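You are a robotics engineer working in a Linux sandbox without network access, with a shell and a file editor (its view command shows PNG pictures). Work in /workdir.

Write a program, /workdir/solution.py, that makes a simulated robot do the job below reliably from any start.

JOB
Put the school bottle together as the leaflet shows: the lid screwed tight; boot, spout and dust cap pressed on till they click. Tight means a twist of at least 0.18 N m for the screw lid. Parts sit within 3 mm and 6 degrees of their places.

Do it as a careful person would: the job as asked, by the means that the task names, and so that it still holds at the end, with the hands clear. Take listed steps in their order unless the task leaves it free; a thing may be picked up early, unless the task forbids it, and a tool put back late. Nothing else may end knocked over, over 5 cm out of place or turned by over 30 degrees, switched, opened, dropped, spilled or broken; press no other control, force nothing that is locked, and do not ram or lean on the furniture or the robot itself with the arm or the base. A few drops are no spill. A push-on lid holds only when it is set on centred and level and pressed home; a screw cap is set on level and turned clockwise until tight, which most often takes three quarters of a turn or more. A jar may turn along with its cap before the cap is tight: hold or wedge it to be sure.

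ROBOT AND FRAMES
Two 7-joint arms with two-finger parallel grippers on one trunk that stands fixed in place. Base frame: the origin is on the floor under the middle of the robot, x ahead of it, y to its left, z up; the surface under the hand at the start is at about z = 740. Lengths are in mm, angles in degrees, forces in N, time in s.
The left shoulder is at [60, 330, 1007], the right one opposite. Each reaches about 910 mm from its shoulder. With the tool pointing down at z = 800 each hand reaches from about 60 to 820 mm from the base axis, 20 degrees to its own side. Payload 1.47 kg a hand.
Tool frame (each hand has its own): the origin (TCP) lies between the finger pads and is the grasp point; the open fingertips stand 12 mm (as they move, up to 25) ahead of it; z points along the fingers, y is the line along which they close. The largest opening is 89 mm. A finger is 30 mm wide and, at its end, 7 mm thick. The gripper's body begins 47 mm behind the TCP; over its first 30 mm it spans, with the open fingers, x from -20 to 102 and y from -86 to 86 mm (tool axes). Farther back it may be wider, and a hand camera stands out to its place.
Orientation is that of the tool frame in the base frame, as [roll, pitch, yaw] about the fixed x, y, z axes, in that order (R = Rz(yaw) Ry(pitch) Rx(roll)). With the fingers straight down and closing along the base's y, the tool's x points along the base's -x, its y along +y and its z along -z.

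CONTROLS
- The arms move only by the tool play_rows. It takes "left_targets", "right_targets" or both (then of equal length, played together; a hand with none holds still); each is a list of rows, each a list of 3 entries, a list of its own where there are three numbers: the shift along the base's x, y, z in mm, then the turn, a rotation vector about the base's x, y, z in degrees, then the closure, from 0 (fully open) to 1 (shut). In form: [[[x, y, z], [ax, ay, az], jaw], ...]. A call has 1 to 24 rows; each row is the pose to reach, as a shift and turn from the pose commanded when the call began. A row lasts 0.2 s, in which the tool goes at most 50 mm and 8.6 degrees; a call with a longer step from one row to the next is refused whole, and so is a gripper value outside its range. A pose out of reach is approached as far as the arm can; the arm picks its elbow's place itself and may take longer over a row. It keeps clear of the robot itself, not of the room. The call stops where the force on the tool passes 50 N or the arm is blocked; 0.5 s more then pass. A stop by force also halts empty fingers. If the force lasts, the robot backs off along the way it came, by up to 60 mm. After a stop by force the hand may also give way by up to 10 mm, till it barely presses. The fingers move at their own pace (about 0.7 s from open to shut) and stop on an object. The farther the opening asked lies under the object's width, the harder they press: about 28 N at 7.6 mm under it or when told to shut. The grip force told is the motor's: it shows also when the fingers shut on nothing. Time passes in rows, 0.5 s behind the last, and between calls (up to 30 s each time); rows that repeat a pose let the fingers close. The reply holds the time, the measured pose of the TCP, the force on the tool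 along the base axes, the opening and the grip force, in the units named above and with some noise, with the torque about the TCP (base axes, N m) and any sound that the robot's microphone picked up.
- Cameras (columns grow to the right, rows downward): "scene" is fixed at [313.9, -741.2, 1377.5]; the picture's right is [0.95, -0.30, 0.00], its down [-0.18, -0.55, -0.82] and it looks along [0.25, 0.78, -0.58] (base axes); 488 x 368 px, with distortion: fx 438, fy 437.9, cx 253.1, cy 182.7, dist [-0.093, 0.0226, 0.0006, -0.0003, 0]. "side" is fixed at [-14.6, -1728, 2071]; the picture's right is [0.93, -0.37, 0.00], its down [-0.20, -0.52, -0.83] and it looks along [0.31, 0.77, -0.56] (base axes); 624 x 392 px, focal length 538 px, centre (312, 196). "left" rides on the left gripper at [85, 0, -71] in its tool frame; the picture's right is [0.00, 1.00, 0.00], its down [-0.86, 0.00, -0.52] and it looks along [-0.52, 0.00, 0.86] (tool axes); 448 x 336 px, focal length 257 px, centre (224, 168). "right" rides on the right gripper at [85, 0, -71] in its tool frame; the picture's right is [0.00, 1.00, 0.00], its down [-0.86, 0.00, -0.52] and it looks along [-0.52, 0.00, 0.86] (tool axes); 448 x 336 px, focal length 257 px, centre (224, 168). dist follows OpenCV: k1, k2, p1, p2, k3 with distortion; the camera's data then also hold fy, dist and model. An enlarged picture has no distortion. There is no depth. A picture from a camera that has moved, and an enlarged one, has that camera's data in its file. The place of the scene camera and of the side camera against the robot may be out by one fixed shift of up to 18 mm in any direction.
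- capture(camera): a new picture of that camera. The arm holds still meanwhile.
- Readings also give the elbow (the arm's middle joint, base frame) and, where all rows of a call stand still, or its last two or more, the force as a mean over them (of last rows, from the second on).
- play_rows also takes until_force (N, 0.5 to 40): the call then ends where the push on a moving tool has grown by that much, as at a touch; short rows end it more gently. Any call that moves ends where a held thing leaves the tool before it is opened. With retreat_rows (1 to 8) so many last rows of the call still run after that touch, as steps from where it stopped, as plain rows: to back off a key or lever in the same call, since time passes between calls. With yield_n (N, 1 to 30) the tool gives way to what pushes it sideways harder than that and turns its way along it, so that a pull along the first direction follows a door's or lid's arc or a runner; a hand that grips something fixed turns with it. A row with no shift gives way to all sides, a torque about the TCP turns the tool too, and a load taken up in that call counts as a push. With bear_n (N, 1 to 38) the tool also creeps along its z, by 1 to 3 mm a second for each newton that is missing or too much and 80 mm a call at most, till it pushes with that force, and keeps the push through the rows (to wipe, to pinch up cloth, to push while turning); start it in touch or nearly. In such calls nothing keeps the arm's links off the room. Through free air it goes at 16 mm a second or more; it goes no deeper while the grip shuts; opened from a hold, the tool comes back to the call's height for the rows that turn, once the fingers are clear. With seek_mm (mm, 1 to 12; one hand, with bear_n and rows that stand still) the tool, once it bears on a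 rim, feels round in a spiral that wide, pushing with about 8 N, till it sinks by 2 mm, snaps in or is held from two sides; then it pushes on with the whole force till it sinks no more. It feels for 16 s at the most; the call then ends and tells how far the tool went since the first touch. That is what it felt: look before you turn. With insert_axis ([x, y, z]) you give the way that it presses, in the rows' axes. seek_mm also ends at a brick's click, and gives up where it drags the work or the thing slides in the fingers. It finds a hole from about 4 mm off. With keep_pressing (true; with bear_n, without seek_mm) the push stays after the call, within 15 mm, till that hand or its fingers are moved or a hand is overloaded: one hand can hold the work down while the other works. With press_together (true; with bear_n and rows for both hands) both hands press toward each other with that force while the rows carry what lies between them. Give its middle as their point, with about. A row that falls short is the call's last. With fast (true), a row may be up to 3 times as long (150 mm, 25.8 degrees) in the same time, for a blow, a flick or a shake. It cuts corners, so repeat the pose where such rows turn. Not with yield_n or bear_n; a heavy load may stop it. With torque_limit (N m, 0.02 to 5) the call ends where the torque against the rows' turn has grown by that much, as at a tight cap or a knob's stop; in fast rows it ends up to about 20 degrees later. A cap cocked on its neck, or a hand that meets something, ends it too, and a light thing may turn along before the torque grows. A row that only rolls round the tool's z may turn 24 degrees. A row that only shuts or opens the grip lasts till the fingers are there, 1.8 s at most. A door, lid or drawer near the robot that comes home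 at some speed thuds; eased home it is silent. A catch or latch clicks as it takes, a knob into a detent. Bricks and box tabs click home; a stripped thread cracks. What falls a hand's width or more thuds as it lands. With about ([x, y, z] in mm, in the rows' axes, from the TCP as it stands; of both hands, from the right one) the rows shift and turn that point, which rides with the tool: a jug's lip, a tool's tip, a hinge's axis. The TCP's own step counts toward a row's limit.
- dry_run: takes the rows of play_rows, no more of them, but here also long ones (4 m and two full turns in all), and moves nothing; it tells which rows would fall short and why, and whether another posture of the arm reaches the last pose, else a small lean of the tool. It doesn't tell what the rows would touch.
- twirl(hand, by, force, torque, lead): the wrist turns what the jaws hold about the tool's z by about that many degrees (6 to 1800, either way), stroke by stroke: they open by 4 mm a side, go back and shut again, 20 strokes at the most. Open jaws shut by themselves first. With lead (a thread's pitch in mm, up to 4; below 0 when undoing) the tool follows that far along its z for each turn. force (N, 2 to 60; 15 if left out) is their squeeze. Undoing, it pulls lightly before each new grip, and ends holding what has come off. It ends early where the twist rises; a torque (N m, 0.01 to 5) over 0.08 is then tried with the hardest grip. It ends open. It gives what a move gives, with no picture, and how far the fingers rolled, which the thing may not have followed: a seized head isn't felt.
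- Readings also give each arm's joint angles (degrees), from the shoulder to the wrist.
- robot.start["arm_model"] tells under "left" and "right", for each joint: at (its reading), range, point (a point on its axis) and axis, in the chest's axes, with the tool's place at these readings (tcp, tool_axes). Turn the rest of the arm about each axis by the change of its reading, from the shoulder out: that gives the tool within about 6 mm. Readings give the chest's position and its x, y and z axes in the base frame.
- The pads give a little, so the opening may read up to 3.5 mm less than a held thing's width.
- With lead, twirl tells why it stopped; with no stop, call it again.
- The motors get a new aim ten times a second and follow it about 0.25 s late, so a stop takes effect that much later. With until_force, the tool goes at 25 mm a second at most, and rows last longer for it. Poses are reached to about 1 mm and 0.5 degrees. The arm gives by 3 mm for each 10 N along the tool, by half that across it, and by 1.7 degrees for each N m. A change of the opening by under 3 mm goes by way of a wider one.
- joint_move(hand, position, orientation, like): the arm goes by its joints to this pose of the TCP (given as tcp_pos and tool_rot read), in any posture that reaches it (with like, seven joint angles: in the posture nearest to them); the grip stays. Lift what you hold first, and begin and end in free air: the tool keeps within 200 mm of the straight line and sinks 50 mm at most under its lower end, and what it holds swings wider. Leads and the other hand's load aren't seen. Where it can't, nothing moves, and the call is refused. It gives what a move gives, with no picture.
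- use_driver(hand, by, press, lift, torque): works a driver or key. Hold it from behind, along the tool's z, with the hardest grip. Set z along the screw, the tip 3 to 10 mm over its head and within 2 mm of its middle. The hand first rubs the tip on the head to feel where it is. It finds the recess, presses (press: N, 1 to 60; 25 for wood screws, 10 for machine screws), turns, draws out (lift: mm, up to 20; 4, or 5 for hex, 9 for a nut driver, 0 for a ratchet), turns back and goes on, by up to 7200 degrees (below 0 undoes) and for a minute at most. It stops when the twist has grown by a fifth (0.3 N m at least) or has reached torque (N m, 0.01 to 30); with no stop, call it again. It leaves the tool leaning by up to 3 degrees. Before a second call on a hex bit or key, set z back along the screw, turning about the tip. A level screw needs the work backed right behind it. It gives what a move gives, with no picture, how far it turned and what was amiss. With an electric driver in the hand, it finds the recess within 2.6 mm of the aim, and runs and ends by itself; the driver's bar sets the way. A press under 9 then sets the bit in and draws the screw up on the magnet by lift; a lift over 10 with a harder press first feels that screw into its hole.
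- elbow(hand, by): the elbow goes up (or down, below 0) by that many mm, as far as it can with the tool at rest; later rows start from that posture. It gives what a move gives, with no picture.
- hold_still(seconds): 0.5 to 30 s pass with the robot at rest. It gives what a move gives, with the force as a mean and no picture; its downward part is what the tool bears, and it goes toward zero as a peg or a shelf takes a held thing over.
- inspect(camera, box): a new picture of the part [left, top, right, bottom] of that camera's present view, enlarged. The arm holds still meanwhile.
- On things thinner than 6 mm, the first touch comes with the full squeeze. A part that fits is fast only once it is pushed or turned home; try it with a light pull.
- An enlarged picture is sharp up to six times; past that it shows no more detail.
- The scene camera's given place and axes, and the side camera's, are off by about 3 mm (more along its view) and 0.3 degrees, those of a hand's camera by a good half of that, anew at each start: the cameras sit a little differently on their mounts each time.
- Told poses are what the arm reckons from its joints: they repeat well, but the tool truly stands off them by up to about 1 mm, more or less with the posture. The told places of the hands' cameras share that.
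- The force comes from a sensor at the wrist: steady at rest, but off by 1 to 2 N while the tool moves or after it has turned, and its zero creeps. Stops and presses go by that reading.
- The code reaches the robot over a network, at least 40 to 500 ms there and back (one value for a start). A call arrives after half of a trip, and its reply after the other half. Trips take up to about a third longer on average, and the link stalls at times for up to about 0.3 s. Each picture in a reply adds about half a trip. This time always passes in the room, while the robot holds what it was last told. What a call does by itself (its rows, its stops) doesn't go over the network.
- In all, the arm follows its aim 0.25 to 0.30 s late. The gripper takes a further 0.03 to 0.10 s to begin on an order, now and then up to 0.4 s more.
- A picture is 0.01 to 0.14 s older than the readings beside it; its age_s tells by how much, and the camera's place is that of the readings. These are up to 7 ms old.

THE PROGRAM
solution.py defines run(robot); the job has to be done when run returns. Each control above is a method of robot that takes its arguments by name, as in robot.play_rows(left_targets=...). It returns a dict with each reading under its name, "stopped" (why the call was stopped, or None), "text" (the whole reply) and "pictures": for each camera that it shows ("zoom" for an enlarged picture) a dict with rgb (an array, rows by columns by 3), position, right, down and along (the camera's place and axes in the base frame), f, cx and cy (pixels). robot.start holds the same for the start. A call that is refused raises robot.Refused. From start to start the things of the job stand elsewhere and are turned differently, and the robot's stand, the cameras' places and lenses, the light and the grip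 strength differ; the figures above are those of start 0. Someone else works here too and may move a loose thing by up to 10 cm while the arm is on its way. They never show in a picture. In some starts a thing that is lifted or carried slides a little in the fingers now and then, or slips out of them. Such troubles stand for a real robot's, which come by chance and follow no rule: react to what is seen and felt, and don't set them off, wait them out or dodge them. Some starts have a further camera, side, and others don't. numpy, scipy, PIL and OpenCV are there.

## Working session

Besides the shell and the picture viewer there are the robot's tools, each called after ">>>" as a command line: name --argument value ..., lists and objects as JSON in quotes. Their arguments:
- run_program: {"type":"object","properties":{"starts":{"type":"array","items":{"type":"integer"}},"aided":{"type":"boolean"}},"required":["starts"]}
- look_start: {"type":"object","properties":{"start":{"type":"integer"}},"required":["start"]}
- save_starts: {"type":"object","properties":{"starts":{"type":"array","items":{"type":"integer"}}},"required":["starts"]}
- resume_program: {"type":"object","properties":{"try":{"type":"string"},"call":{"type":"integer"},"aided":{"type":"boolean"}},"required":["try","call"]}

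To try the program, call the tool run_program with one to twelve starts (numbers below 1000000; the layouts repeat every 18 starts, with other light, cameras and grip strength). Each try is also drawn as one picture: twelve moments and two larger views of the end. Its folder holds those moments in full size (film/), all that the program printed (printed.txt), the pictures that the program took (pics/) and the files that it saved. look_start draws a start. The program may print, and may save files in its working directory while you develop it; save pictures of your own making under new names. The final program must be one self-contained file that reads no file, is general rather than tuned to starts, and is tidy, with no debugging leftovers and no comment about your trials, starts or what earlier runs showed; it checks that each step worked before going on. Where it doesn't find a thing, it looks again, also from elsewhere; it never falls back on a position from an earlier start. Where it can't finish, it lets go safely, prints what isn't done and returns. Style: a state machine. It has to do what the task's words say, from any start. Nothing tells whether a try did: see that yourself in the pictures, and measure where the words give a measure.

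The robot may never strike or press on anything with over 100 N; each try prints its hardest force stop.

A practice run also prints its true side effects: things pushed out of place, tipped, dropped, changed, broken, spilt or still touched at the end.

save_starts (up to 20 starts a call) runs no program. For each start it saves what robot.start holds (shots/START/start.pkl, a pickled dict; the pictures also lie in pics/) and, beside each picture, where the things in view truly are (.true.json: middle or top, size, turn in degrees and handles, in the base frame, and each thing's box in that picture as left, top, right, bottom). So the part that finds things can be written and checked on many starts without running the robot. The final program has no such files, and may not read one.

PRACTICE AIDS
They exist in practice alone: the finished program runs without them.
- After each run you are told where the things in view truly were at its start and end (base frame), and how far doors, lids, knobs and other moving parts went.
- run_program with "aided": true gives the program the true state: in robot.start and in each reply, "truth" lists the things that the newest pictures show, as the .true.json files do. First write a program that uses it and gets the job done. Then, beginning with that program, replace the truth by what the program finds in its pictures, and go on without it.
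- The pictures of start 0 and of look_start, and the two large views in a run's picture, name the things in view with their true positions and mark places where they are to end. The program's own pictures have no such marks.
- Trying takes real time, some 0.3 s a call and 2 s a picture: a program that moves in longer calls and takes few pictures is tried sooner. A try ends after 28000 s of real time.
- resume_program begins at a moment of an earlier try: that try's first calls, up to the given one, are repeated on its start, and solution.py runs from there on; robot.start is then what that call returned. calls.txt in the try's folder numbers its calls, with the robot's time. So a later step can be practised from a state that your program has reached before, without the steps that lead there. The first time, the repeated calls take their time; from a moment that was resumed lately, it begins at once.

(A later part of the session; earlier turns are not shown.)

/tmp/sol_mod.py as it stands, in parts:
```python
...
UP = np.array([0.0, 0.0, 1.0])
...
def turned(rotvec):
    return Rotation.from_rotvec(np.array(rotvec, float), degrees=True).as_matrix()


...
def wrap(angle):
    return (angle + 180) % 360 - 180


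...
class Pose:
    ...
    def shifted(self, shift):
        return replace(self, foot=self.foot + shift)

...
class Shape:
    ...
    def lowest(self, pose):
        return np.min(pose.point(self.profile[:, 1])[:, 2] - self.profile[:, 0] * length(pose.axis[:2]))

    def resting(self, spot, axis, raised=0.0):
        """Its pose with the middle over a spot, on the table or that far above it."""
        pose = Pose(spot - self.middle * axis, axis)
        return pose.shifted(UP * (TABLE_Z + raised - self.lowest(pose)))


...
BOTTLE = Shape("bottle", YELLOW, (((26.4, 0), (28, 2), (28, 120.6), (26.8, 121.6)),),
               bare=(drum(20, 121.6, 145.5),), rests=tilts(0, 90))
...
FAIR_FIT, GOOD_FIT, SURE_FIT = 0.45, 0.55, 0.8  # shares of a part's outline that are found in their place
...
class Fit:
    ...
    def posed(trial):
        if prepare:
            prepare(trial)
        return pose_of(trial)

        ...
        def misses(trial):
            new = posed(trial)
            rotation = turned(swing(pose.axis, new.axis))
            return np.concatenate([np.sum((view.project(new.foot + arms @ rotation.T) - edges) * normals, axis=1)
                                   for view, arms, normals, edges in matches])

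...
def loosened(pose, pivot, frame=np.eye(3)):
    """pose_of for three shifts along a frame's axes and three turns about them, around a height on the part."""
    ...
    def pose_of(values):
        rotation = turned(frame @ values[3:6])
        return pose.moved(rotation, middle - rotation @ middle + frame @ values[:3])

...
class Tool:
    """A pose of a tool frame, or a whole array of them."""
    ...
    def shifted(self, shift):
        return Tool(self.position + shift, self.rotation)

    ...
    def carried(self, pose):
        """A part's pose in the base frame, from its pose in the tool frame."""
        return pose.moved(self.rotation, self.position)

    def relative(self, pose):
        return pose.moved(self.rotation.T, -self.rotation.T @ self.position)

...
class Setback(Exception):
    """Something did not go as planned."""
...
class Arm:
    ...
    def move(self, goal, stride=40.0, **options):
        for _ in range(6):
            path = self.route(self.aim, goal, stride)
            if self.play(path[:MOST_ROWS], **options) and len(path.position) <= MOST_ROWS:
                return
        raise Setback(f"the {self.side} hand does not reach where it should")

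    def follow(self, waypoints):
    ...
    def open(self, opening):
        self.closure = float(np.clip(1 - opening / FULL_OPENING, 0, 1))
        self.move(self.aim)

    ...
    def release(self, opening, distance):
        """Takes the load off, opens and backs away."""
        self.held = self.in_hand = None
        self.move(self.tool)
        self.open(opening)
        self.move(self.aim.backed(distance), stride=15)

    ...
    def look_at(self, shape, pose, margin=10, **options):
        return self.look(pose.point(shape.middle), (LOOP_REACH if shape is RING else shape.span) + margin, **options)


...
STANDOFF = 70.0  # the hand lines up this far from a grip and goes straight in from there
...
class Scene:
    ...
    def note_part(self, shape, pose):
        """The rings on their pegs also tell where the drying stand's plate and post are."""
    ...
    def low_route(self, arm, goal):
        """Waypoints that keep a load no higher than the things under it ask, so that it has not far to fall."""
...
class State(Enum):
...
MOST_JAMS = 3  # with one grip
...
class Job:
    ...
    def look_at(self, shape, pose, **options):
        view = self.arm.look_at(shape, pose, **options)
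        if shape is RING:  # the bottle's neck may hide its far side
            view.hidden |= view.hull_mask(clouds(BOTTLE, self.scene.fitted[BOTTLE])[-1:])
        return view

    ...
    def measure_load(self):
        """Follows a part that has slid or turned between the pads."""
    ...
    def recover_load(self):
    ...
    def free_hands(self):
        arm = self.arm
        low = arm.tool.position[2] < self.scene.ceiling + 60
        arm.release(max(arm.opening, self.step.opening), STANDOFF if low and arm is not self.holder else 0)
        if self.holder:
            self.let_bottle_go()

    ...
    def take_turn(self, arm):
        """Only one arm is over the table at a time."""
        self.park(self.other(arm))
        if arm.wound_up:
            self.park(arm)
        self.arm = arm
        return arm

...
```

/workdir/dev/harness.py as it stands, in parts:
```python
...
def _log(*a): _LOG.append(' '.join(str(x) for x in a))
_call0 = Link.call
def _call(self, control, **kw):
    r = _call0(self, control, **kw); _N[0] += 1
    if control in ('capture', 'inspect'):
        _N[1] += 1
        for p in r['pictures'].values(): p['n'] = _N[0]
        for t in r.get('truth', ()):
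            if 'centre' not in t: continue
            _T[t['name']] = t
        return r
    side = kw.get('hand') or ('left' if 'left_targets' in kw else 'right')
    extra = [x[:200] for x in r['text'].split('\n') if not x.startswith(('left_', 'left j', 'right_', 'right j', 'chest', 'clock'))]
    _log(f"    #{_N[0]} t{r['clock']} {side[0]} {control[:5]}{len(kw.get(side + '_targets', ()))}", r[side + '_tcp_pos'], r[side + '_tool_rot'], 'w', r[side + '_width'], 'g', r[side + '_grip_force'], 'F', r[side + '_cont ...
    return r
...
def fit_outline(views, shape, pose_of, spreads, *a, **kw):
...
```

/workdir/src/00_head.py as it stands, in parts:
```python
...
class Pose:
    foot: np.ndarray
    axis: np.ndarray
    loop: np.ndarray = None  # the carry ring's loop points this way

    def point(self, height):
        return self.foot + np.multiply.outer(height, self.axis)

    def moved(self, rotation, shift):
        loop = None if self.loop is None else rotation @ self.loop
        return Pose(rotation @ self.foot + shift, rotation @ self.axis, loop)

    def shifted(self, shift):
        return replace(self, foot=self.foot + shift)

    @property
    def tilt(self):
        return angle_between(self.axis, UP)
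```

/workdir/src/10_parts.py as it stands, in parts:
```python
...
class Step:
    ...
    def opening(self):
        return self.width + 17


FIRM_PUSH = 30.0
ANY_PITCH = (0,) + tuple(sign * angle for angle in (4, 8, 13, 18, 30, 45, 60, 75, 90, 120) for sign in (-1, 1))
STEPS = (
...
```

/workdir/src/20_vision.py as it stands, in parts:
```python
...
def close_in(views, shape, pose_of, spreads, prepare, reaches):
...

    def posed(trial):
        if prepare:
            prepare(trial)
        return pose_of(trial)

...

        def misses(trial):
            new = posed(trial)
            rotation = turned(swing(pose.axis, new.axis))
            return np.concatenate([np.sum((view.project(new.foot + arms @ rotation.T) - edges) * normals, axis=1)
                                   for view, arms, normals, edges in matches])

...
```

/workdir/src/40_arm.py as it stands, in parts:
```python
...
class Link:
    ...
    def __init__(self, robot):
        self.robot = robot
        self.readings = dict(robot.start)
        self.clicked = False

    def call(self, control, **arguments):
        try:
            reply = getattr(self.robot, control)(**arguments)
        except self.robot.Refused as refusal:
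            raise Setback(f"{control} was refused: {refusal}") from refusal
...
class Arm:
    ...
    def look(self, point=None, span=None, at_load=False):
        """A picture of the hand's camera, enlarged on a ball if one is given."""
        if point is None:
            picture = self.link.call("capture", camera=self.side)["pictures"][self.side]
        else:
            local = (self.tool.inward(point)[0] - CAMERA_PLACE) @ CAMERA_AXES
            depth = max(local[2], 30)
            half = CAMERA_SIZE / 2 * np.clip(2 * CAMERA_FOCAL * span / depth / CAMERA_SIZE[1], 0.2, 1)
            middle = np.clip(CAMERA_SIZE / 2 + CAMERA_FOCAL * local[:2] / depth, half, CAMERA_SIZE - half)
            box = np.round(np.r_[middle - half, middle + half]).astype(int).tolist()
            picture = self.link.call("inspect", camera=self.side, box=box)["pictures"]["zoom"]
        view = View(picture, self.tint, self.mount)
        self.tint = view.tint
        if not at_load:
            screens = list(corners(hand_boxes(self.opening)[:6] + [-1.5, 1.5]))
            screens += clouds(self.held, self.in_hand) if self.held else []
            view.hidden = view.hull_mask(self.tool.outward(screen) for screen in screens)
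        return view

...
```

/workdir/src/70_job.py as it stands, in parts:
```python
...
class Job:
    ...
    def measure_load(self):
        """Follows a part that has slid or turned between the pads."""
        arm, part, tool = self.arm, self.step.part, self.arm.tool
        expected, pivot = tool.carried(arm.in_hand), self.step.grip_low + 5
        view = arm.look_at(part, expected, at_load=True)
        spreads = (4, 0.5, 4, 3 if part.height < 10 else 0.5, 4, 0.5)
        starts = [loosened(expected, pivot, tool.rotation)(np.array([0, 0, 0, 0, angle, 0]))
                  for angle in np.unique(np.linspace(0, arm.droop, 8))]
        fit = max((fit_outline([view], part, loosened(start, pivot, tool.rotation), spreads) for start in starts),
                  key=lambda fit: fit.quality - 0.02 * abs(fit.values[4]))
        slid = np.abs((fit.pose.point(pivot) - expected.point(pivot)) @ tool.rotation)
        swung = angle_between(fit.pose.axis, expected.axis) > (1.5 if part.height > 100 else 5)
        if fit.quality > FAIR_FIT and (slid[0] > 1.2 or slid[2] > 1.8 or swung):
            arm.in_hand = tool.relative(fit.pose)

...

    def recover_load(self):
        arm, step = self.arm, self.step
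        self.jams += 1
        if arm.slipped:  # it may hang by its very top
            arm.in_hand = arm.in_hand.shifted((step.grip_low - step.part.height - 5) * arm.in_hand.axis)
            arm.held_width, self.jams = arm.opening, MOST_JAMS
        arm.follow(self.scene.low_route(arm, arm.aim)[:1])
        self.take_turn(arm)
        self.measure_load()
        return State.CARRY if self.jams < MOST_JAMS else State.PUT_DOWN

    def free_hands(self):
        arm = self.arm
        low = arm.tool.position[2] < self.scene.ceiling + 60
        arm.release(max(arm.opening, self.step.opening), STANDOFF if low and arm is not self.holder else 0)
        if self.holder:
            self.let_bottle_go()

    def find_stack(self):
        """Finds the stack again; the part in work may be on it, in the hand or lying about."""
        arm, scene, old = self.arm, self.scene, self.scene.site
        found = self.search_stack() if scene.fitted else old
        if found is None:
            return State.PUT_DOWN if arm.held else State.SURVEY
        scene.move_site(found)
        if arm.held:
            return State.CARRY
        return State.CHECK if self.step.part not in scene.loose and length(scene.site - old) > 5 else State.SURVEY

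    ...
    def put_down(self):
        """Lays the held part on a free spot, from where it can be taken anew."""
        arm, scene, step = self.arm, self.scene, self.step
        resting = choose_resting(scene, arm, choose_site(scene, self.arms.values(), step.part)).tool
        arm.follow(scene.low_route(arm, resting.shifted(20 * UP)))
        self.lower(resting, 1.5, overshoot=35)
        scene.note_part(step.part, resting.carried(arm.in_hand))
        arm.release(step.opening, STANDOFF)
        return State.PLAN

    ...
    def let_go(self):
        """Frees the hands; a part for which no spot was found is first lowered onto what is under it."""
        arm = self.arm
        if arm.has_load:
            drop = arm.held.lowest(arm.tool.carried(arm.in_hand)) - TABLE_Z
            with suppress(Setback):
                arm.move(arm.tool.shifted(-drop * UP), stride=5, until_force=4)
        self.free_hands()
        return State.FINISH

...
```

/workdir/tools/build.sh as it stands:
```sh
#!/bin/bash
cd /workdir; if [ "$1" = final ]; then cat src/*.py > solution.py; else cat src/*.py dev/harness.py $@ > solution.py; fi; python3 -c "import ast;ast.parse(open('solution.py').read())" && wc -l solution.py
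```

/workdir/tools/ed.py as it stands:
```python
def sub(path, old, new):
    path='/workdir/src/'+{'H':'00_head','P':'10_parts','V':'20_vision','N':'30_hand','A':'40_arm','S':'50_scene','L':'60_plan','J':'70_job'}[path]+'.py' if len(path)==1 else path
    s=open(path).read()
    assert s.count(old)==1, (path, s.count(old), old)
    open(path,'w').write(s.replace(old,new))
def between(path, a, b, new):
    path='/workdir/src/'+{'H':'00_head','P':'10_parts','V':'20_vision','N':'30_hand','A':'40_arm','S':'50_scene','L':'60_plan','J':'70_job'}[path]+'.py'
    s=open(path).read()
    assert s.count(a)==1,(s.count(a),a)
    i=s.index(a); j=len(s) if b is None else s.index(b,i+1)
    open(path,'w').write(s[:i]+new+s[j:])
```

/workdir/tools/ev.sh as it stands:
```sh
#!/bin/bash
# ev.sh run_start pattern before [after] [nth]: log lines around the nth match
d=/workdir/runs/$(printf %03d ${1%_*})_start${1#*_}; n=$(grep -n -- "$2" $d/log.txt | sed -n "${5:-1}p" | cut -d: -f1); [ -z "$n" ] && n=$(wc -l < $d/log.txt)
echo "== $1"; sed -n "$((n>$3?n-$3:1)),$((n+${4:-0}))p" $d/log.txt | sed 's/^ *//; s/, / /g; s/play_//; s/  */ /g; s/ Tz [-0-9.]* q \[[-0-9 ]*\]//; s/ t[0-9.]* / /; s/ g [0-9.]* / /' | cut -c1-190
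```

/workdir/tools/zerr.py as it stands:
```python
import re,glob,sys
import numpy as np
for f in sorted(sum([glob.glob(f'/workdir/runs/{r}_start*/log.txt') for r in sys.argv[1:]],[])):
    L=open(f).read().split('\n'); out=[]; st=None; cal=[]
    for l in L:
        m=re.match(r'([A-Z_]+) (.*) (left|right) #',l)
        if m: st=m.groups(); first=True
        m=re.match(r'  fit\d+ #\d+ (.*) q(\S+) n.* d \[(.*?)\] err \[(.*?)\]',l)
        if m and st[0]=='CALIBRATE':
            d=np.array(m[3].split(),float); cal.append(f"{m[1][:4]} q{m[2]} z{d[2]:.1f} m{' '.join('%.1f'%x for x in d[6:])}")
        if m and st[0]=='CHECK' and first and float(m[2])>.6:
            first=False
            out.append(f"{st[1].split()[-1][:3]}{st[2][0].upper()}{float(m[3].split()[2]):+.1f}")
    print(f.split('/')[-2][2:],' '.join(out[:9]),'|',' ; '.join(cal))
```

```bash
cd /workdir/tools; cat > e.py <<'EOF'
from ed import *
sub('A','''        self.clicked = False

    def call(self, control, **arguments):
''','''        self.clicked = False
        self.at_rest = True

    def call(self, control, **arguments):
        self.at_rest = control in ("hold_still", "capture", "inspect")
''')
sub('A','''        """A picture of the hand's camera, enlarged on a ball if one is given."""
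''','''        """A picture of the hand's camera once the arm is at rest, enlarged on a ball if one is given."""
        if not self.link.at_rest:
            self.link.call("hold_still", seconds=0.5)
''')
sub('J','''        arm, part, tool = self.arm, self.step.part, self.arm.tool
        expected, pivot = tool.carried(arm.in_hand), self.step.grip_low + 5
        view = arm.look_at(part, expected, at_load=True)
''','''        arm, part, pivot = self.arm, self.step.part, self.step.grip_low + 5
        view = arm.look_at(part, arm.load, at_load=True)
        tool, expected = arm.tool, arm.load
''')
sub('A','''    @property
    def droop(self):''','''    @property
    def load(self):
        return self.tool.carried(self.in_hand)

    @property
    def droop(self):''')
sub('J',"arm.held.lowest(arm.tool.carried(arm.in_hand))","arm.held.lowest(arm.load)")
between('J',"    def recover_load(self):","    def free_hands(self):",'''    def recover_load(self):
        arm, step = self.arm, self.step
        caught_again = arm.slipped
        if caught_again:  # it may hang by its very top
            arm.in_hand = arm.in_hand.shifted((step.grip_low - step.part.height - 5) * arm.in_hand.axis)
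            arm.held_width, self.jams = arm.opening, MOST_JAMS
        self.jams += 1
        arm.follow(self.scene.low_route(arm, arm.aim)[:1])
        self.take_turn(arm)
        if caught_again:
            self.measure_hanging_load()
        else:
            self.measure_load()
        return State.CARRY if self.jams < MOST_JAMS else State.PUT_DOWN

    def measure_hanging_load(self):
        """Finds how a part leans that hangs by its top, so that it can be put down straight."""
        arm, part = self.arm, self.step.part
        view = arm.look_at(part, arm.load, at_load=True)
        hung = loosened(arm.load, part.height, arm.tool.rotation)
        starts = [hung(np.array([0, 0, -rise, about_x, about_y, 0]))
                  for rise, about_x, about_y in itertools.product((8, 24), (-12, 0, 12), (-12, 0, 12))]
        fit = max((fit_outline([view], part, loosened(start, part.height), (8, 8, 10, 10, 10, 10)) for start in starts),
                  key=lambda fit: fit.quality - 0.003 * fit.pose.tilt)
        if fit.quality > GOOD_FIT:
            arm.in_hand = arm.tool.relative(fit.pose)

''')
sub('J','''        scene.note_part(step.part, resting.carried(arm.in_hand))
        arm.release(step.opening, STANDOFF)
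''','''        scene.note_part(step.part, resting.carried(arm.in_hand))
        arm.release(arm.opening + FINGER_ROOM, STANDOFF)
''')
sub('P',"        return self.width + 17\n","        return self.width + FINGER_ROOM\n")
sub('P',"FIRM_PUSH = 30.0\n","FINGER_ROOM = 17.0  # the fingers open this much wider than a part\nFIRM_PUSH = 30.0\n")
for a in ("def posed(trial):","prepare(trial)\n","return pose_of(trial)","def misses(trial):","new = posed(trial)"):
    sub('V',a,a.replace('trial','guess'))
sub('/workdir/dev/harness.py',"    r = _call0(self, control, **kw); _N[0] += 1\n","""    b = dict(self.readings); r = _call0(self, control, **kw); _N[0] += 1
    if control == 'hold_still':
        d = max(np.abs(wrap(np.subtract(r[k], b[k]))).max() for k in ('left_tcp_pos', 'right_tcp_pos', 'left_tool_rot', 'right_tool_rot'))
        if d > 0.45: _log(f"    #{_N[0]} settled by {d:.1f}")
        return r
""")
EOF
python3 e.py; cd ..; tools/build.sh final; python3 tools/lint.py; tools/build.sh
```

```text
1832 solution.py
never loaded: ['_', '__getitem__', '__init__']
triple blanks 0
[(1287, '    def run(self):'), (1831, 'def run(robot):'), (1832, '    Job(robot).run()')]
1891 solution.py
```

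>>> run_program --starts '[105,128,134,135,122,132]' --aided true

```text
start 105: the program ran to its end; ended at 595 s after 485 calls; force stops 0; side effects: none; picture: runs/037_start105/film.png
truly, at the start (base frame, mm): bottle boot middle [415.0, -25.0, 753.0], turned -71.0 degrees; carry ring middle [449.0, -178.0, 762.0], turned -180.0 degrees; drinking straw middle [496.0, -280.0, 753.0], turned -34.0 degrees; sealing ring middle [538.0, -178.0, 760.0], turned 90.0 degrees; school bottle middle [586.0, -45.0, 813.0], turned 72.0 degrees; screw lid middle [425.0, 90.0, 761.0], turned -118.0 degrees; drinking spout middle [488.0, -44.0, 755.0], turned -81.0 degrees; dust cap middle [604.0, 40.0, 764.0], turned 72.0 degrees; drying stand middle [533.0, -178.0, 770.0], turned -90.0 degrees
truly, at the end (base frame, mm): bottle boot middle [391.0, -80.0, 753.0], turned -122.0 degrees; carry ring middle [377.0, -81.0, 871.0], turned 180.0 degrees; drinking straw middle [392.0, -80.0, 837.0], turned -178.0 degrees; sealing ring middle [392.0, -80.0, 896.0], turned -151.0 degrees; school bottle middle [391.0, -80.0, 818.0], turned 31.0 degrees; screw lid middle [391.0, -80.0, 897.0], turned 150.0 degrees; drinking spout middle [391.0, -80.0, 924.0], turned 69.0 degrees; dust cap middle [391.0, -80.0, 926.0], turned 82.0 degrees
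The lid bears 0.45 N m.; The bottle is put together.

start 128: the program ran to its end; ended at 567 s after 447 calls; force stops 0; side effects: none; picture: runs/037_start128/film.png
truly, at the start (base frame, mm): bottle boot middle [490.0, 66.0, 753.0], turned -67.0 degrees; carry ring middle [400.0, -262.0, 762.0], turned 169.0 degrees; drinking straw middle [706.0, 0.0, 753.0], turned 22.0 degrees; sealing ring middle [487.0, -280.0, 760.0], turned 79.0 degrees; school bottle middle [444.0, -108.0, 813.0], turned 134.0 degrees; screw lid middle [600.0, 28.0, 761.0], turned 132.0 degrees; drinking spout middle [743.0, 108.0, 755.0], turned 179.0 degrees; dust cap middle [612.0, -113.0, 764.0], turned -155.0 degrees; drying stand middle [483.0, -279.0, 770.0], turned -101.0 degrees; plait tassel middle [723.0, 272.0, 754.0], turned -90.0 degrees
truly, at the end (base frame, mm): bottle boot middle [495.0, 68.0, 753.0], turned -73.0 degrees; carry ring middle [482.0, 69.0, 871.0], turned 174.0 degrees; drinking straw middle [496.0, 68.0, 837.0], turned -164.0 degrees; sealing ring middle [496.0, 67.0, 896.0], turned -179.0 degrees; school bottle middle [495.0, 68.0, 818.0], turned -100.0 degrees; screw lid middle [495.0, 68.0, 897.0], turned 65.0 degrees; drinking spout middle [495.0, 68.0, 924.0], turned 79.0 degrees; dust cap middle [495.0, 68.0, 926.0], turned 26.0 degrees; drying stand middle [483.0, -279.0, 770.0], turned -101.0 degrees
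The lid bears 0.31 N m.; The bottle is put together.

start 134: the program ran to its end; ended at 810 s after 507 calls; force stops 0; side effects: none; picture: runs/037_start134/film.png
truly, at the start (base frame, mm): bottle boot middle [478.0, 146.0, 753.0], turned -139.0 degrees; carry ring middle [474.0, -141.0, 762.0], turned -166.0 degrees; drinking straw middle [628.0, -153.0, 763.0], turned 50.0 degrees; sealing ring middle [560.0, -119.0, 760.0], turned 105.0 degrees; school bottle middle [494.0, -4.0, 813.0], turned -87.0 degrees; screw lid middle [586.0, 87.0, 761.0], turned 155.0 degrees; drinking spout middle [360.0, 3.0, 755.0], turned -51.0 degrees; dust cap middle [671.0, 53.0, 764.0], turned 119.0 degrees; drying stand middle [555.0, -120.0, 770.0], turned -76.0 degrees
truly, at the end (base frame, mm): bottle boot middle [428.0, 109.0, 753.0], turned -43.0 degrees; carry ring middle [414.0, 111.0, 871.0], turned 173.0 degrees; drinking straw middle [428.0, 109.0, 837.0], turned 150.0 degrees; sealing ring middle [428.0, 109.0, 896.0], turned -159.0 degrees; school bottle middle [428.0, 109.0, 818.0], turned 1.0 degrees; screw lid middle [428.0, 109.0, 897.0], turned -8.0 degrees; drinking spout middle [428.0, 109.0, 924.0], turned 38.0 degrees; dust cap middle [428.0, 109.0, 926.0], turned 179.0 degrees; heat knob middle [488.0, -660.0, 749.0], turned -40.0 degrees
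CALIBRATE: the views of the boot do not agree; SET_ON: the straw has slipped; RECOVER: stopped in row 1 (right hand): the held thing left the tool; The lid bears 0.33 N m.; The bottle is put together.

start 135: the program ran to its end; ended at 669 s after 528 calls; force stops 0; side effects: none; picture: runs/037_start135/film.png
truly, at the start (base frame, mm): bottle boot middle [626.0, -70.0, 753.0], turned 135.0 degrees; carry ring middle [486.0, -201.0, 762.0], turned 180.0 degrees; drinking straw middle [419.0, -270.0, 753.0], turned 65.0 degrees; sealing ring middle [575.0, -201.0, 760.0], turned 90.0 degrees; school bottle middle [513.0, -94.0, 813.0], turned -152.0 degrees; screw lid middle [430.0, -40.0, 761.0], turned -2.0 degrees; drinking spout middle [480.0, 50.0, 755.0], turned -135.0 degrees; dust cap middle [483.0, 128.0, 764.0], turned -43.0 degrees; drying stand middle [570.0, -201.0, 770.0], turned -90.0 degrees; plait tassel middle [673.0, 322.0, 754.0], turned -90.0 degrees; bottle leaflet middle [852.0, -58.0, 873.0], turned -90.0 degrees; large head jewel middle [753.0, 315.0, 750.0], turned -90.0 degrees
truly, at the end (base frame, mm): bottle boot middle [593.0, 0.0, 753.0], turned -119.0 degrees; carry ring middle [580.0, 3.0, 871.0], turned 172.0 degrees; drinking straw middle [593.0, 1.0, 837.0], turned 133.0 degrees; sealing ring middle [593.0, 0.0, 896.0], turned 166.0 degrees; school bottle middle [593.0, 0.0, 818.0], turned 125.0 degrees; screw lid middle [593.0, 0.0, 897.0], turned 138.0 degrees; drinking spout middle [593.0, 0.0, 924.0], turned -105.0 degrees; dust cap middle [593.0, 0.0, 926.0], turned -74.0 degrees
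GRASP: stopped in row 5 (left hand): the held thing left the tool; The lid bears 0.33 N m.; The bottle is put together.

start 122: the program ran to its end; ended at 705 s after 490 calls; force stops 0; side effects: none; picture: runs/037_start122/film.png
truly, at the start (base frame, mm): bottle boot middle [426.0, 133.0, 753.0], turned 48.0 degrees; carry ring middle [561.0, -117.0, 762.0], turned 144.0 degrees; drinking straw middle [673.0, -242.0, 753.0], turned 83.0 degrees; sealing ring middle [633.0, -169.0, 760.0], turned 54.0 degrees; school bottle middle [497.0, 37.0, 813.0], turned -103.0 degrees; screw lid middle [409.0, -119.0, 761.0], turned -119.0 degrees; drinking spout middle [700.0, 38.0, 755.0], turned -90.0 degrees; dust cap middle [634.0, 138.0, 764.0], turned -25.0 degrees; plait tassel middle [723.0, 322.0, 754.0], turned -90.0 degrees; moon ornament middle [716.0, 400.0, 750.0], turned -90.0 degrees; jewellery tray middle [763.0, 355.0, 745.0], turned -90.0 degrees; large head jewel middle [803.0, 315.0, 750.0], turned -90.0 degrees; drying stand middle [629.0, -166.0, 770.0], turned -126.0 degrees; medium medallion middle [808.0, 400.0, 750.0], turned -90.0 degrees; bottle leaflet middle [870.0, -82.0, 873.0], turned -90.0 degrees
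truly, at the end (base frame, mm): bottle boot middle [427.0, 134.0, 753.0], turned 39.0 degrees; carry ring middle [413.0, 138.0, 871.0], turned 161.0 degrees; drinking straw middle [426.0, 134.0, 837.0], turned -168.0 degrees; sealing ring middle [426.0, 134.0, 896.0], turned 163.0 degrees; school bottle middle [427.0, 134.0, 818.0], turned 45.0 degrees; screw lid middle [427.0, 134.0, 897.0], turned 94.0 degrees; drinking spout middle [427.0, 134.0, 924.0], turned 160.0 degrees; dust cap middle [427.0, 134.0, 926.0], turned -36.0 degrees
CARRY: stopped in row 11 (left hand): the held thing left the tool; The lid bears 0.39 N m.; The bottle is put together.

start 132: the program ran to its end; ended at 638 s after 485 calls; force stops 0; side effects: none; picture: runs/037_start132/film.png
truly, at the start (base frame, mm): bottle boot middle [439.0, 237.0, 753.0], turned 26.0 degrees; carry ring middle [450.0, -145.0, 762.0], turned -175.0 degrees; drinking straw middle [634.0, -118.0, 753.0], turned -130.0 degrees; sealing ring middle [539.0, -136.0, 760.0], turned 95.0 degrees; school bottle middle [433.0, 4.0, 813.0], turned 104.0 degrees; screw lid middle [718.0, 15.0, 761.0], turned 169.0 degrees; drinking spout middle [617.0, 116.0, 755.0], turned 74.0 degrees; dust cap middle [554.0, 87.0, 764.0], turned 176.0 degrees; plait tassel middle [723.0, 422.0, 754.0], turned -90.0 degrees; drying stand middle [534.0, -137.0, 770.0], turned -85.0 degrees; moon ornament middle [716.0, 500.0, 750.0], turned -90.0 degrees; jewellery tray middle [763.0, 455.0, 745.0], turned -90.0 degrees; large head jewel middle [803.0, 415.0, 750.0], turned -90.0 degrees
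truly, at the end (base frame, mm): bottle boot middle [442.0, 141.0, 753.0], turned -3.0 degrees; carry ring middle [428.0, 140.0, 871.0], turned -177.0 degrees; drinking straw middle [442.0, 141.0, 837.0], turned -37.0 degrees; sealing ring middle [442.0, 142.0, 896.0], turned -158.0 degrees; school bottle middle [442.0, 141.0, 818.0], turned -158.0 degrees; screw lid middle [442.0, 141.0, 897.0], turned -142.0 degrees; drinking spout middle [442.0, 141.0, 924.0], turned -85.0 degrees; dust cap middle [442.0, 141.0, 926.0], turned 176.0 degrees; heat knob middle [538.0, -660.0, 749.0], turned -40.0 degrees
The lid bears 0.29 N m.; The bottle is put together.
```

```bash
cd /workdir; python3 tools/zerr.py 037; for s in 105 128 134 135 122 132; do echo $s $(grep settled runs/037_start$s/log.txt | awk '{print $4}' | sort -rn | head -14| tr '\n' ' '); done; tools/ev.sh 37_134 "PRINT SET_ON: the straw has" 10 22 | cut -c1-230; tools/ev.sh 37_135 "PRINT GRASP" 7 4 | cut -c1-230; tools/ev.sh 37_122 "PRINT CARRY" 4 4 | cut -c1-230
```

```text
7_start105 booL+0.1 botL-0.9 rinL-0.0 strR+0.8 rinR+0.6 lidR-1.5 lidR-0.7 spoR-0.7 capR-1.8 | boot q0.85 z-0.0 m-0.8 -0.1 -5.4 -0.2 -0.1 -0.1 ; boot q0.98 z0.0 m1.8 -0.9 2.1 0.1 -0.0 0.0
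7_start122 botR-0.8 rinR-0.5 strR+0.9 rinR+0.5 lidL-0.6 lidL-0.2 spoL+0.4 capL-1.3 | seal q1.00 z0.0 m-1.6 -0.4 -0.2 0.2 0.0 -0.0 ; lid q0.96 z0.0 m-0.8 -1.0 -1.5 0.0 -0.0 0.1
7_start128 botR-0.5 rinL-0.7 strR+0.4 rinR+0.0 lidR-0.8 lidL-0.8 spoL-0.3 capR-1.7 | boot q0.94 z0.1 m-1.5 -0.5 6.5 0.1 0.2 0.2 ; boot q0.99 z-0.0 m-0.8 1.3 -0.3 0.2 0.1 -0.1
7_start132 booR+0.1 botR-0.7 rinL+0.2 strL+1.5 rinL+0.1 lidL-0.2 lidL-0.1 spoL+0.2 capL-1.3 | seal q1.00 z0.0 m0.2 -1.6 -1.1 0.2 0.0 -0.0 ; dust q0.95 z0.0 m0.3 -0.8 -0.0 -0.2 -0.0 0.0
7_start134 booR-0.0 botR-0.4 rinL-0.3 strR+0.8 rinR+0.3 lidR-0.9 lidL-0.2 spoL+0.5 capL-1.8 | seal q0.89 z0.0 m-0.1 -1.4 -0.4 -0.0 0.1 0.1 ; boot q0.20 z0.0 m-0.0 -0.1 0.4 0.0 0.0 0.0 ; lid q0.93 z0.0 m-0.8 -0.7 -0.2 -0.1 0.1 0.2
7_start135 booR+0.5 botR-0.1 rinL-0.2 strR+1.2 rinR+0.3 lidR-0.4 lidL-0.4 spoR+0.3 capR-1.0 | dust q0.98 z0.0 m1.1 -0.3 0.7 -0.1 -0.2 0.1 ; dust q0.98 z-0.0 m1.2 -0.6 -1.3 0.2 -0.0 -0.1
105 1.1 1.0 0.9 0.8 0.7 0.5 0.5 0.5 0.5 0.5
128 1.1 1.1 0.9 0.8 0.7 0.7 0.7 0.7 0.6 0.5 0.5 0.5 0.5 0.5
134 7.5 1.0 0.8 0.7 0.6 0.6 0.6 0.5 0.5 0.5 0.5 0.5 0.5 0.5
135 1.5 1.4 1.0 1.0 0.9 0.9 0.8 0.8 0.6 0.6 0.6 0.5 0.5 0.5
122 41.3 1.3 0.9 0.8 0.8 0.8 0.7 0.6 0.5 0.5 0.5 0.5
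132 1.8 1.2 1.0 0.9 0.8 0.8 0.7 0.7 0.6 0.5 0.5 0.5 0.5 0.5
== 37_134
#269 r 1 [429.3 91.6 1034.6] [-0.9 87.9 89.0] w 11.5 F [-0.4 0.0 0.1]
#270 r 1 [429.3 91.8 1032.4] [-0.6 87.9 89.3] w 11.5 F [-0.3 -0.3 0.2]
#271 r 1 [429.2 91.9 1031.1] [-1.2 87.9 89.1] w 11.5 F [-0.4 -0.1 0.1]
#272 r 1 [428.7 92.0 1028.5] [-1.5 87.9 88.5] w 11.5 F [-0.1 0.3 -0.1]
#273 r 1 [429.0 91.5 1013.9] [-1.1 87.9 88.8] w 11.5 F [-0.2 -0.2 -0.2]
#274 r 1 [429.4 92.4 998.7] [-0.6 87.9 89.3] w 11.5 F [-0.2 0.4 0.1]
#275 r 1 [429.7 91.3 983.8] [9.4 88.0 99.8] w 11.5 F [-0.2 -0.1 0.1]
#276 r 1 [428.8 92.3 968.8] [-4.3 88.0 85.6] w 11.5 F [-0.1 0.0 -0.5]
#277 r 1 [429.1 91.0 953.8] [7.3 88.0 97.2] w 11.5 F [0.0 0.4 0.1]
#278 r 1 [428.8 92.6 939.3] [6.0 88.0 95.9] w 0.0 F [0.1 0.0 0.1]
PRINT SET_ON: the straw has slipped
RECOVER straw right #278 t438.1
#279 r 1 [428.4 92.4 938.9] [6.7 88.0 96.6] w 0.0 F [-0.2 0.0 -0.2] !! stopped in row 1 (right hand): the held thing left the tool; the commanded pose is now the measured one
PRINT RECOVER: stopped in row 1 (right hand): the held thing left the tool
RECOVER straw right #279 t439.2
#280 r 1 [428.4 92.4 938.9] [6.9 88.0 96.8] w 0.0 F [-0.3 0.4 -0.1]
#281 r 1 [428.3 92.5 938.9] [6.9 88.0 96.8] w 28.8 F [-0.3 0.1 -0.2]
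#282 r 5 [428.0 22.3 936.1] [6.9 88.0 96.7] w 28.8 F [-0.4 0.1 -0.4]
CHECK straw right #282 t443.6
#283 r 19 [429.3 109.1 966.4] [-179.8 0.0 30.1] w 28.8 F [-0.3 -0.4 -0.3]
#286 r 2 [368.7 74.3 965.7] [-179.8 -0.1 30.0] w 28.8 F [-0.1 -0.7 -0.6]
#287 settled by 0.7
fit109 #288 straw's flange q0.98 n231 at [430.6 109.3 901.9] tilt 0.4 d [ 1.2 0. 0.8 -0.4 0.2 0. ] err [-0.6 -0.2 0.4] true tilt 0
PLAN sealing ring right #288 t453.1
APPROACH sealing ring right #288 t453.1
#289 r 1 [369.4 74.4 966.1] [-179.8 0.0 30.0] w 54.8 F [-0.1 -0.4 -0.4]
#290 r 7 [558.4 -118.4 954.3] [179.9 0.1 -0.1] w 54.8 F [0.0 -0.3 -0.4]
#291 r 3 [558.1 -119.2 849.3] [179.8 0.1 0.0] w 54.8 F [-0.6 -0.8 -0.4]
fit110 #293 sealing ring q1.00 n109 at [ 558.9 -118.7 759.8] tilt 0.0 d [-0.1 0.2 0.2 -0. 0. -0. ] err [-1.1 0.3 -0.2] true tilt 0
GRASP sealing ring right #293 t460.3
#294 r 1 [558.8 -118.9 842.5] [179.9 0.0 0.0] w 54.8 F [0.2 -0.7 -0.5]
#295 r 12 [558.3 -118.9 784.4] [179.9 0.0 0.0] w 54.8 F [-0.2 0.0 -0.5]
fit111 #297 sealing ring q1.00 n107 at [ 559.2 -118.7 760. ] tilt 0.0 d [ 0.3 -0.1 0.1 -0. 0. 0. ] err [-0.8 0.3 -0. ] true tilt 0
== 37_135
GRASP carry ring left #156 t188.9
#157 l 1 [500.6 -201.0 843.5] [179.9 -0.1 20.0] w 70.8 F [1.2 -1.8 1.7]
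#158 l 12 [500.8 -200.5 784.5] [-180.0 -0.2 20.0] w 70.8 F [-0.4 -0.3 0.1]
fit67 #160 carry ring q0.87 n145 at [ 500. -201.1 761.6] tilt 0.0 d [-0.2 -0.2 -0.1 -0. 0. 0. ] err [ 0. -0.1 -0.4] true tilt 0
#161 l 1 [500.7 -201.0 779.9] [179.9 -0.1 20.0] w 70.8 F [0.0 -0.3 -0.2]
#162 l 1 [500.7 -201.0 779.8] [179.9 -0.2 20.0] w 53.1 F [0.0 -0.1 -0.4]
#163 l 5 [500.5 -200.9 806.1] [179.9 -0.2 20.0] w 0.0 F [-0.6 0.0 -0.2] !! stopped in row 5 (left hand): the held thing left the tool; the commanded pose is now the measured one
PRINT GRASP: stopped in row 5 (left hand): the held thing left the tool
RECOVER carry ring left #163 t198.9
#164 l 1 [500.5 -200.9 806.0] [179.9 -0.2 20.0] w 0.0 F [-0.5 -0.1 -0.2]
#165 l 1 [500.4 -200.9 805.9] [179.9 -0.2 20.0] w 71.1 F [-0.4 -0.1 -0.2]
#166 l 5 [499.5 -201.3 876.0] [179.9 -0.1 19.9] w 71.1 F [-0.2 0.0 -0.7]
== 37_122
#282 l 1 [409.5 -118.9 768.6] [-179.8 0.0 60.2] w 52.1 F [-0.1 -0.3 0.2]
#283 l 5 [409.3 -119.0 795.2] [-179.8 0.0 60.2] w 52.1 F [-0.1 0.5 -0.1]
CARRY lid left #283 t392.1
#284 l 16 [418.9 11.0 866.4] [-179.7 0.0 79.2] w 0.0 F [0.5 1.0 0.5] !! stopped in row 11 (left hand): the held thing left the tool; the commanded pose is now the measured one
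PRINT CARRY: stopped in row 11 (left hand): the held thing left the tool
RECOVER lid left #284 t395.1
#285 l 1 [417.4 9.2 866.8] [-179.6 0.1 78.9] w 0.0 F [-0.2 0.0 -0.1]
#286 l 1 [417.4 9.2 866.7] [-179.6 0.1 78.9] w 69.1 F [-0.4 0.2 -0.1]
#287 l 5 [417.9 9.2 936.7] [-179.6 0.1 78.9] w 69.1 F [-0.1 -0.1 -0.1]
```

```bash
cd /workdir; cat dev/x2.py; cat > dev/x6.py <<'EOF'

# dev: leave the bottle hanging askew by its neck, twice; stop after the bottle step
_carry6 = Job.carry; _n6 = [0]
def _c6(self):
    arm = self.arm
    if self.step.part is BOTTLE and _n6[0] < 2:
        _n6[0] += 1
        arm.move(arm.aim.shifted(-26 * UP), stride=6)
        held, arm.held = arm.held, None
        arm.open(75)
        ang = (14, -13)[_n6[0] - 1]
        t = arm.aim.shifted(33 * UP); tip = t.position + 20 * t.z
        R = turned(t.rotation @ [0, ang, 0])
        arm.move(Tool(tip + R @ (t.position - tip), R @ t.rotation)); arm.open(0)
        arm.move(arm.aim.shifted(30 * UP), stride=6); arm.move(t.shifted(30 * UP))
        arm.held = held
        raise Setback('dev slip')
    return _carry6(self)
Job.carry = _c6
_adv6 = Job.advance
def _a6(self):
    s = _adv6(self)
    return State.FINISH if self.finished >= 2 else s
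Job.advance = _a6
EOF
tools/build.sh dev/x6.py
```

```text
# ======== practice only: open the fingers on the way, once for each listed part
_DROP = {'bottle': 1, 'carry ring': 1, 'straw': 1, 'sealing ring': 1, 'lid': 1, 'spout': 1, 'dust cap': 1}
_follow0 = Arm.follow; _U = {}
def _follow(self, waypoints):
    name = self.held.name if self.held else None
    if _DROP.get(name):
        if 'rng' not in _U: _U['rng'] = np.random.default_rng(int(abs(sum(self.link.robot.start['pictures']['left']['rgb'].astype(int).ravel()[::97]))))
        if name not in _U: _U[name] = _U['rng'].uniform(-0.2, 1.35)
        u = _U[name]
        if u > 1: _U[name] = 1.0
        else:
            _DROP[name] -= 1
            n = int(np.ceil(max(u, 0) * len(waypoints)))
            if n: _follow0(self, waypoints[:n])
            print(f'[drop {name} {self.held.lowest(self.tool.carried(self.in_hand)) - TABLE_Z:.0f}]')
            self.open(self.opening + 12); self.move(self.aim.backed(5)); self.open(0)
            raise Setback('dropped')
    _follow0(self, waypoints)
Arm.follow = _follow
1915 solution.py
```

>>> run_program --starts '[0,2,3,4]' --aided true

```text
start 0: the program ran to its end; ended at 962 s after 881 calls; force stops 0; side effects: none; picture: runs/038_start0/film.png
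truly, at the start (base frame, mm): bottle boot middle [509.0, -117.0, 753.0], turned 25.0 degrees; carry ring middle [499.0, -258.0, 762.0], turned -168.0 degrees; drinking straw middle [706.0, -287.0, 753.0], turned 151.0 degrees; sealing ring middle [586.0, -240.0, 760.0], turned 102.0 degrees; school bottle middle [470.0, 7.0, 813.0], turned 119.0 degrees; screw lid middle [651.0, -23.0, 761.0], turned 154.0 degrees; drinking spout middle [733.0, 138.0, 755.0], turned 54.0 degrees; dust cap middle [593.0, 103.0, 764.0], turned -29.0 degrees; drying stand middle [582.0, -241.0, 770.0], turned -78.0 degrees; plait tassel middle [773.0, 322.0, 754.0], turned -90.0 degrees
truly, at the end (base frame, mm): bottle boot middle [509.0, -117.0, 753.0], turned 25.0 degrees; carry ring middle [499.0, -258.0, 762.0], turned -168.0 degrees; drinking straw middle [706.0, -287.0, 753.0], turned 151.0 degrees; sealing ring middle [586.0, -240.0, 760.0], turned 102.0 degrees; school bottle middle [586.0, -53.0, 768.0], turned 50.0 degrees; screw lid middle [651.0, -23.0, 761.0], turned 154.0 degrees; drinking spout middle [733.0, 138.0, 755.0], turned 54.0 degrees; dust cap middle [593.0, 103.0, 764.0], turned -29.0 degrees
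CARRY: dev slip x2; GRASP: the bottle has slipped; RECOVER: the bottle has slipped; PUT_DOWN: nothing is felt under the bottle x17; GIVE_UP: nothing is felt under the bottle; Not done: bottle, carry ring, straw, sealing ring, lid, spout, dust cap.

start 2: the program ran to its end; ended at 282 s after 213 calls; force stops 0; side effects: none; picture: runs/038_start2/film.png
truly, at the start (base frame, mm): bottle boot middle [490.0, 66.0, 753.0], turned -67.0 degrees; carry ring middle [400.0, -262.0, 762.0], turned 169.0 degrees; drinking straw middle [706.0, 0.0, 753.0], turned 22.0 degrees; sealing ring middle [487.0, -280.0, 760.0], turned 79.0 degrees; school bottle middle [444.0, -108.0, 813.0], turned 134.0 degrees; screw lid middle [600.0, 28.0, 761.0], turned 132.0 degrees; drinking spout middle [743.0, 108.0, 755.0], turned 179.0 degrees; dust cap middle [612.0, -113.0, 764.0], turned -155.0 degrees; drying stand middle [483.0, -279.0, 770.0], turned -101.0 degrees; plait tassel middle [723.0, 272.0, 754.0], turned -90.0 degrees; moon ornament middle [716.0, 350.0, 750.0], turned -90.0 degrees
truly, at the end (base frame, mm): bottle boot middle [491.0, 67.0, 753.0], turned -67.0 degrees; carry ring middle [400.0, -262.0, 762.0], turned 169.0 degrees; drinking straw middle [706.0, 0.0, 753.0], turned 22.0 degrees; sealing ring middle [487.0, -280.0, 760.0], turned 79.0 degrees; school bottle middle [491.0, 67.0, 818.0], turned -67.0 degrees; screw lid middle [600.0, 28.0, 761.0], turned 132.0 degrees; drinking spout middle [743.0, 108.0, 755.0], turned 179.0 degrees; dust cap middle [612.0, -113.0, 764.0], turned -155.0 degrees; drying stand middle [483.0, -279.0, 770.0], turned -101.0 degrees
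CARRY: dev slip x2; Not done: carry ring, straw, sealing ring, lid, spout, dust cap.

start 3: the program ran to its end; ended at 423 s after 339 calls; force stops 0; side effects: none; picture: runs/038_start3/film.png
truly, at the start (base frame, mm): bottle boot middle [488.0, 103.0, 753.0], turned -91.0 degrees; carry ring middle [489.0, -260.0, 762.0], turned -180.0 degrees; drinking straw middle [481.0, -351.0, 753.0], turned -81.0 degrees; sealing ring middle [578.0, -260.0, 760.0], turned 90.0 degrees; school bottle middle [606.0, -63.0, 813.0], turned 45.0 degrees; screw lid middle [585.0, 34.0, 761.0], turned 174.0 degrees; drinking spout middle [470.0, -110.0, 755.0], turned 7.0 degrees; dust cap middle [555.0, -148.0, 764.0], turned 178.0 degrees; drying stand middle [573.0, -260.0, 770.0], turned -90.0 degrees
truly, at the end (base frame, mm): bottle boot middle [490.0, 104.0, 753.0], turned -93.0 degrees; carry ring middle [489.0, -260.0, 762.0], turned -180.0 degrees; drinking straw middle [481.0, -351.0, 753.0], turned -81.0 degrees; sealing ring middle [578.0, -260.0, 760.0], turned 90.0 degrees; school bottle middle [490.0, 104.0, 818.0], turned -147.0 degrees; screw lid middle [568.0, 21.0, 761.0], turned 178.0 degrees; drinking spout middle [470.0, -110.0, 755.0], turned 7.0 degrees; dust cap middle [555.0, -148.0, 764.0], turned 178.0 degrees
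GRASP: the bottle has slipped; PUT_DOWN: stopped in row 1 (right hand): the held thing left the tool; CARRY: the right hand does not reach where it should; RECOVER: the right hand does not reach where it should x2; CARRY: stopped in row 4 (right hand): the held thing left the tool; SET_ON: the bottle stops 17 mm above its place; SET_ON: something keeps the right hand off its aim; Not done: carry ring, straw, sealing ring, lid, spout, dust cap.

start 4: the program ran to its end; ended at 319 s after 217 calls; force stops 0; side effects: none; picture: runs/038_start4/film.png
truly, at the start (base frame, mm): bottle boot middle [472.0, -43.0, 753.0], turned 139.0 degrees; carry ring middle [407.0, -211.0, 762.0], turned -171.0 degrees; drinking straw middle [696.0, -98.0, 753.0], turned 158.0 degrees; sealing ring middle [495.0, -197.0, 760.0], turned 99.0 degrees; school bottle middle [752.0, -250.0, 813.0], turned -86.0 degrees; screw lid middle [638.0, 123.0, 761.0], turned -106.0 degrees; drinking spout middle [605.0, 8.0, 755.0], turned -143.0 degrees; dust cap middle [572.0, -66.0, 764.0], turned 174.0 degrees; drying stand middle [490.0, -197.0, 770.0], turned -81.0 degrees
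truly, at the end (base frame, mm): bottle boot middle [472.0, -42.0, 753.0], turned 142.0 degrees; carry ring middle [407.0, -211.0, 762.0], turned -171.0 degrees; drinking straw middle [696.0, -98.0, 753.0], turned 158.0 degrees; sealing ring middle [495.0, -197.0, 760.0], turned 99.0 degrees; school bottle middle [472.0, -42.0, 818.0], turned 57.0 degrees; screw lid middle [638.0, 123.0, 761.0], turned -106.0 degrees; drinking spout middle [605.0, 8.0, 755.0], turned -143.0 degrees; dust cap middle [572.0, -66.0, 764.0], turned 174.0 degrees
CARRY: stopped in row 2 (right hand): the held thing left the tool; CARRY: the right hand does not reach where it should; Not done: carry ring, straw, sealing ring, lid, spout, dust cap.
```

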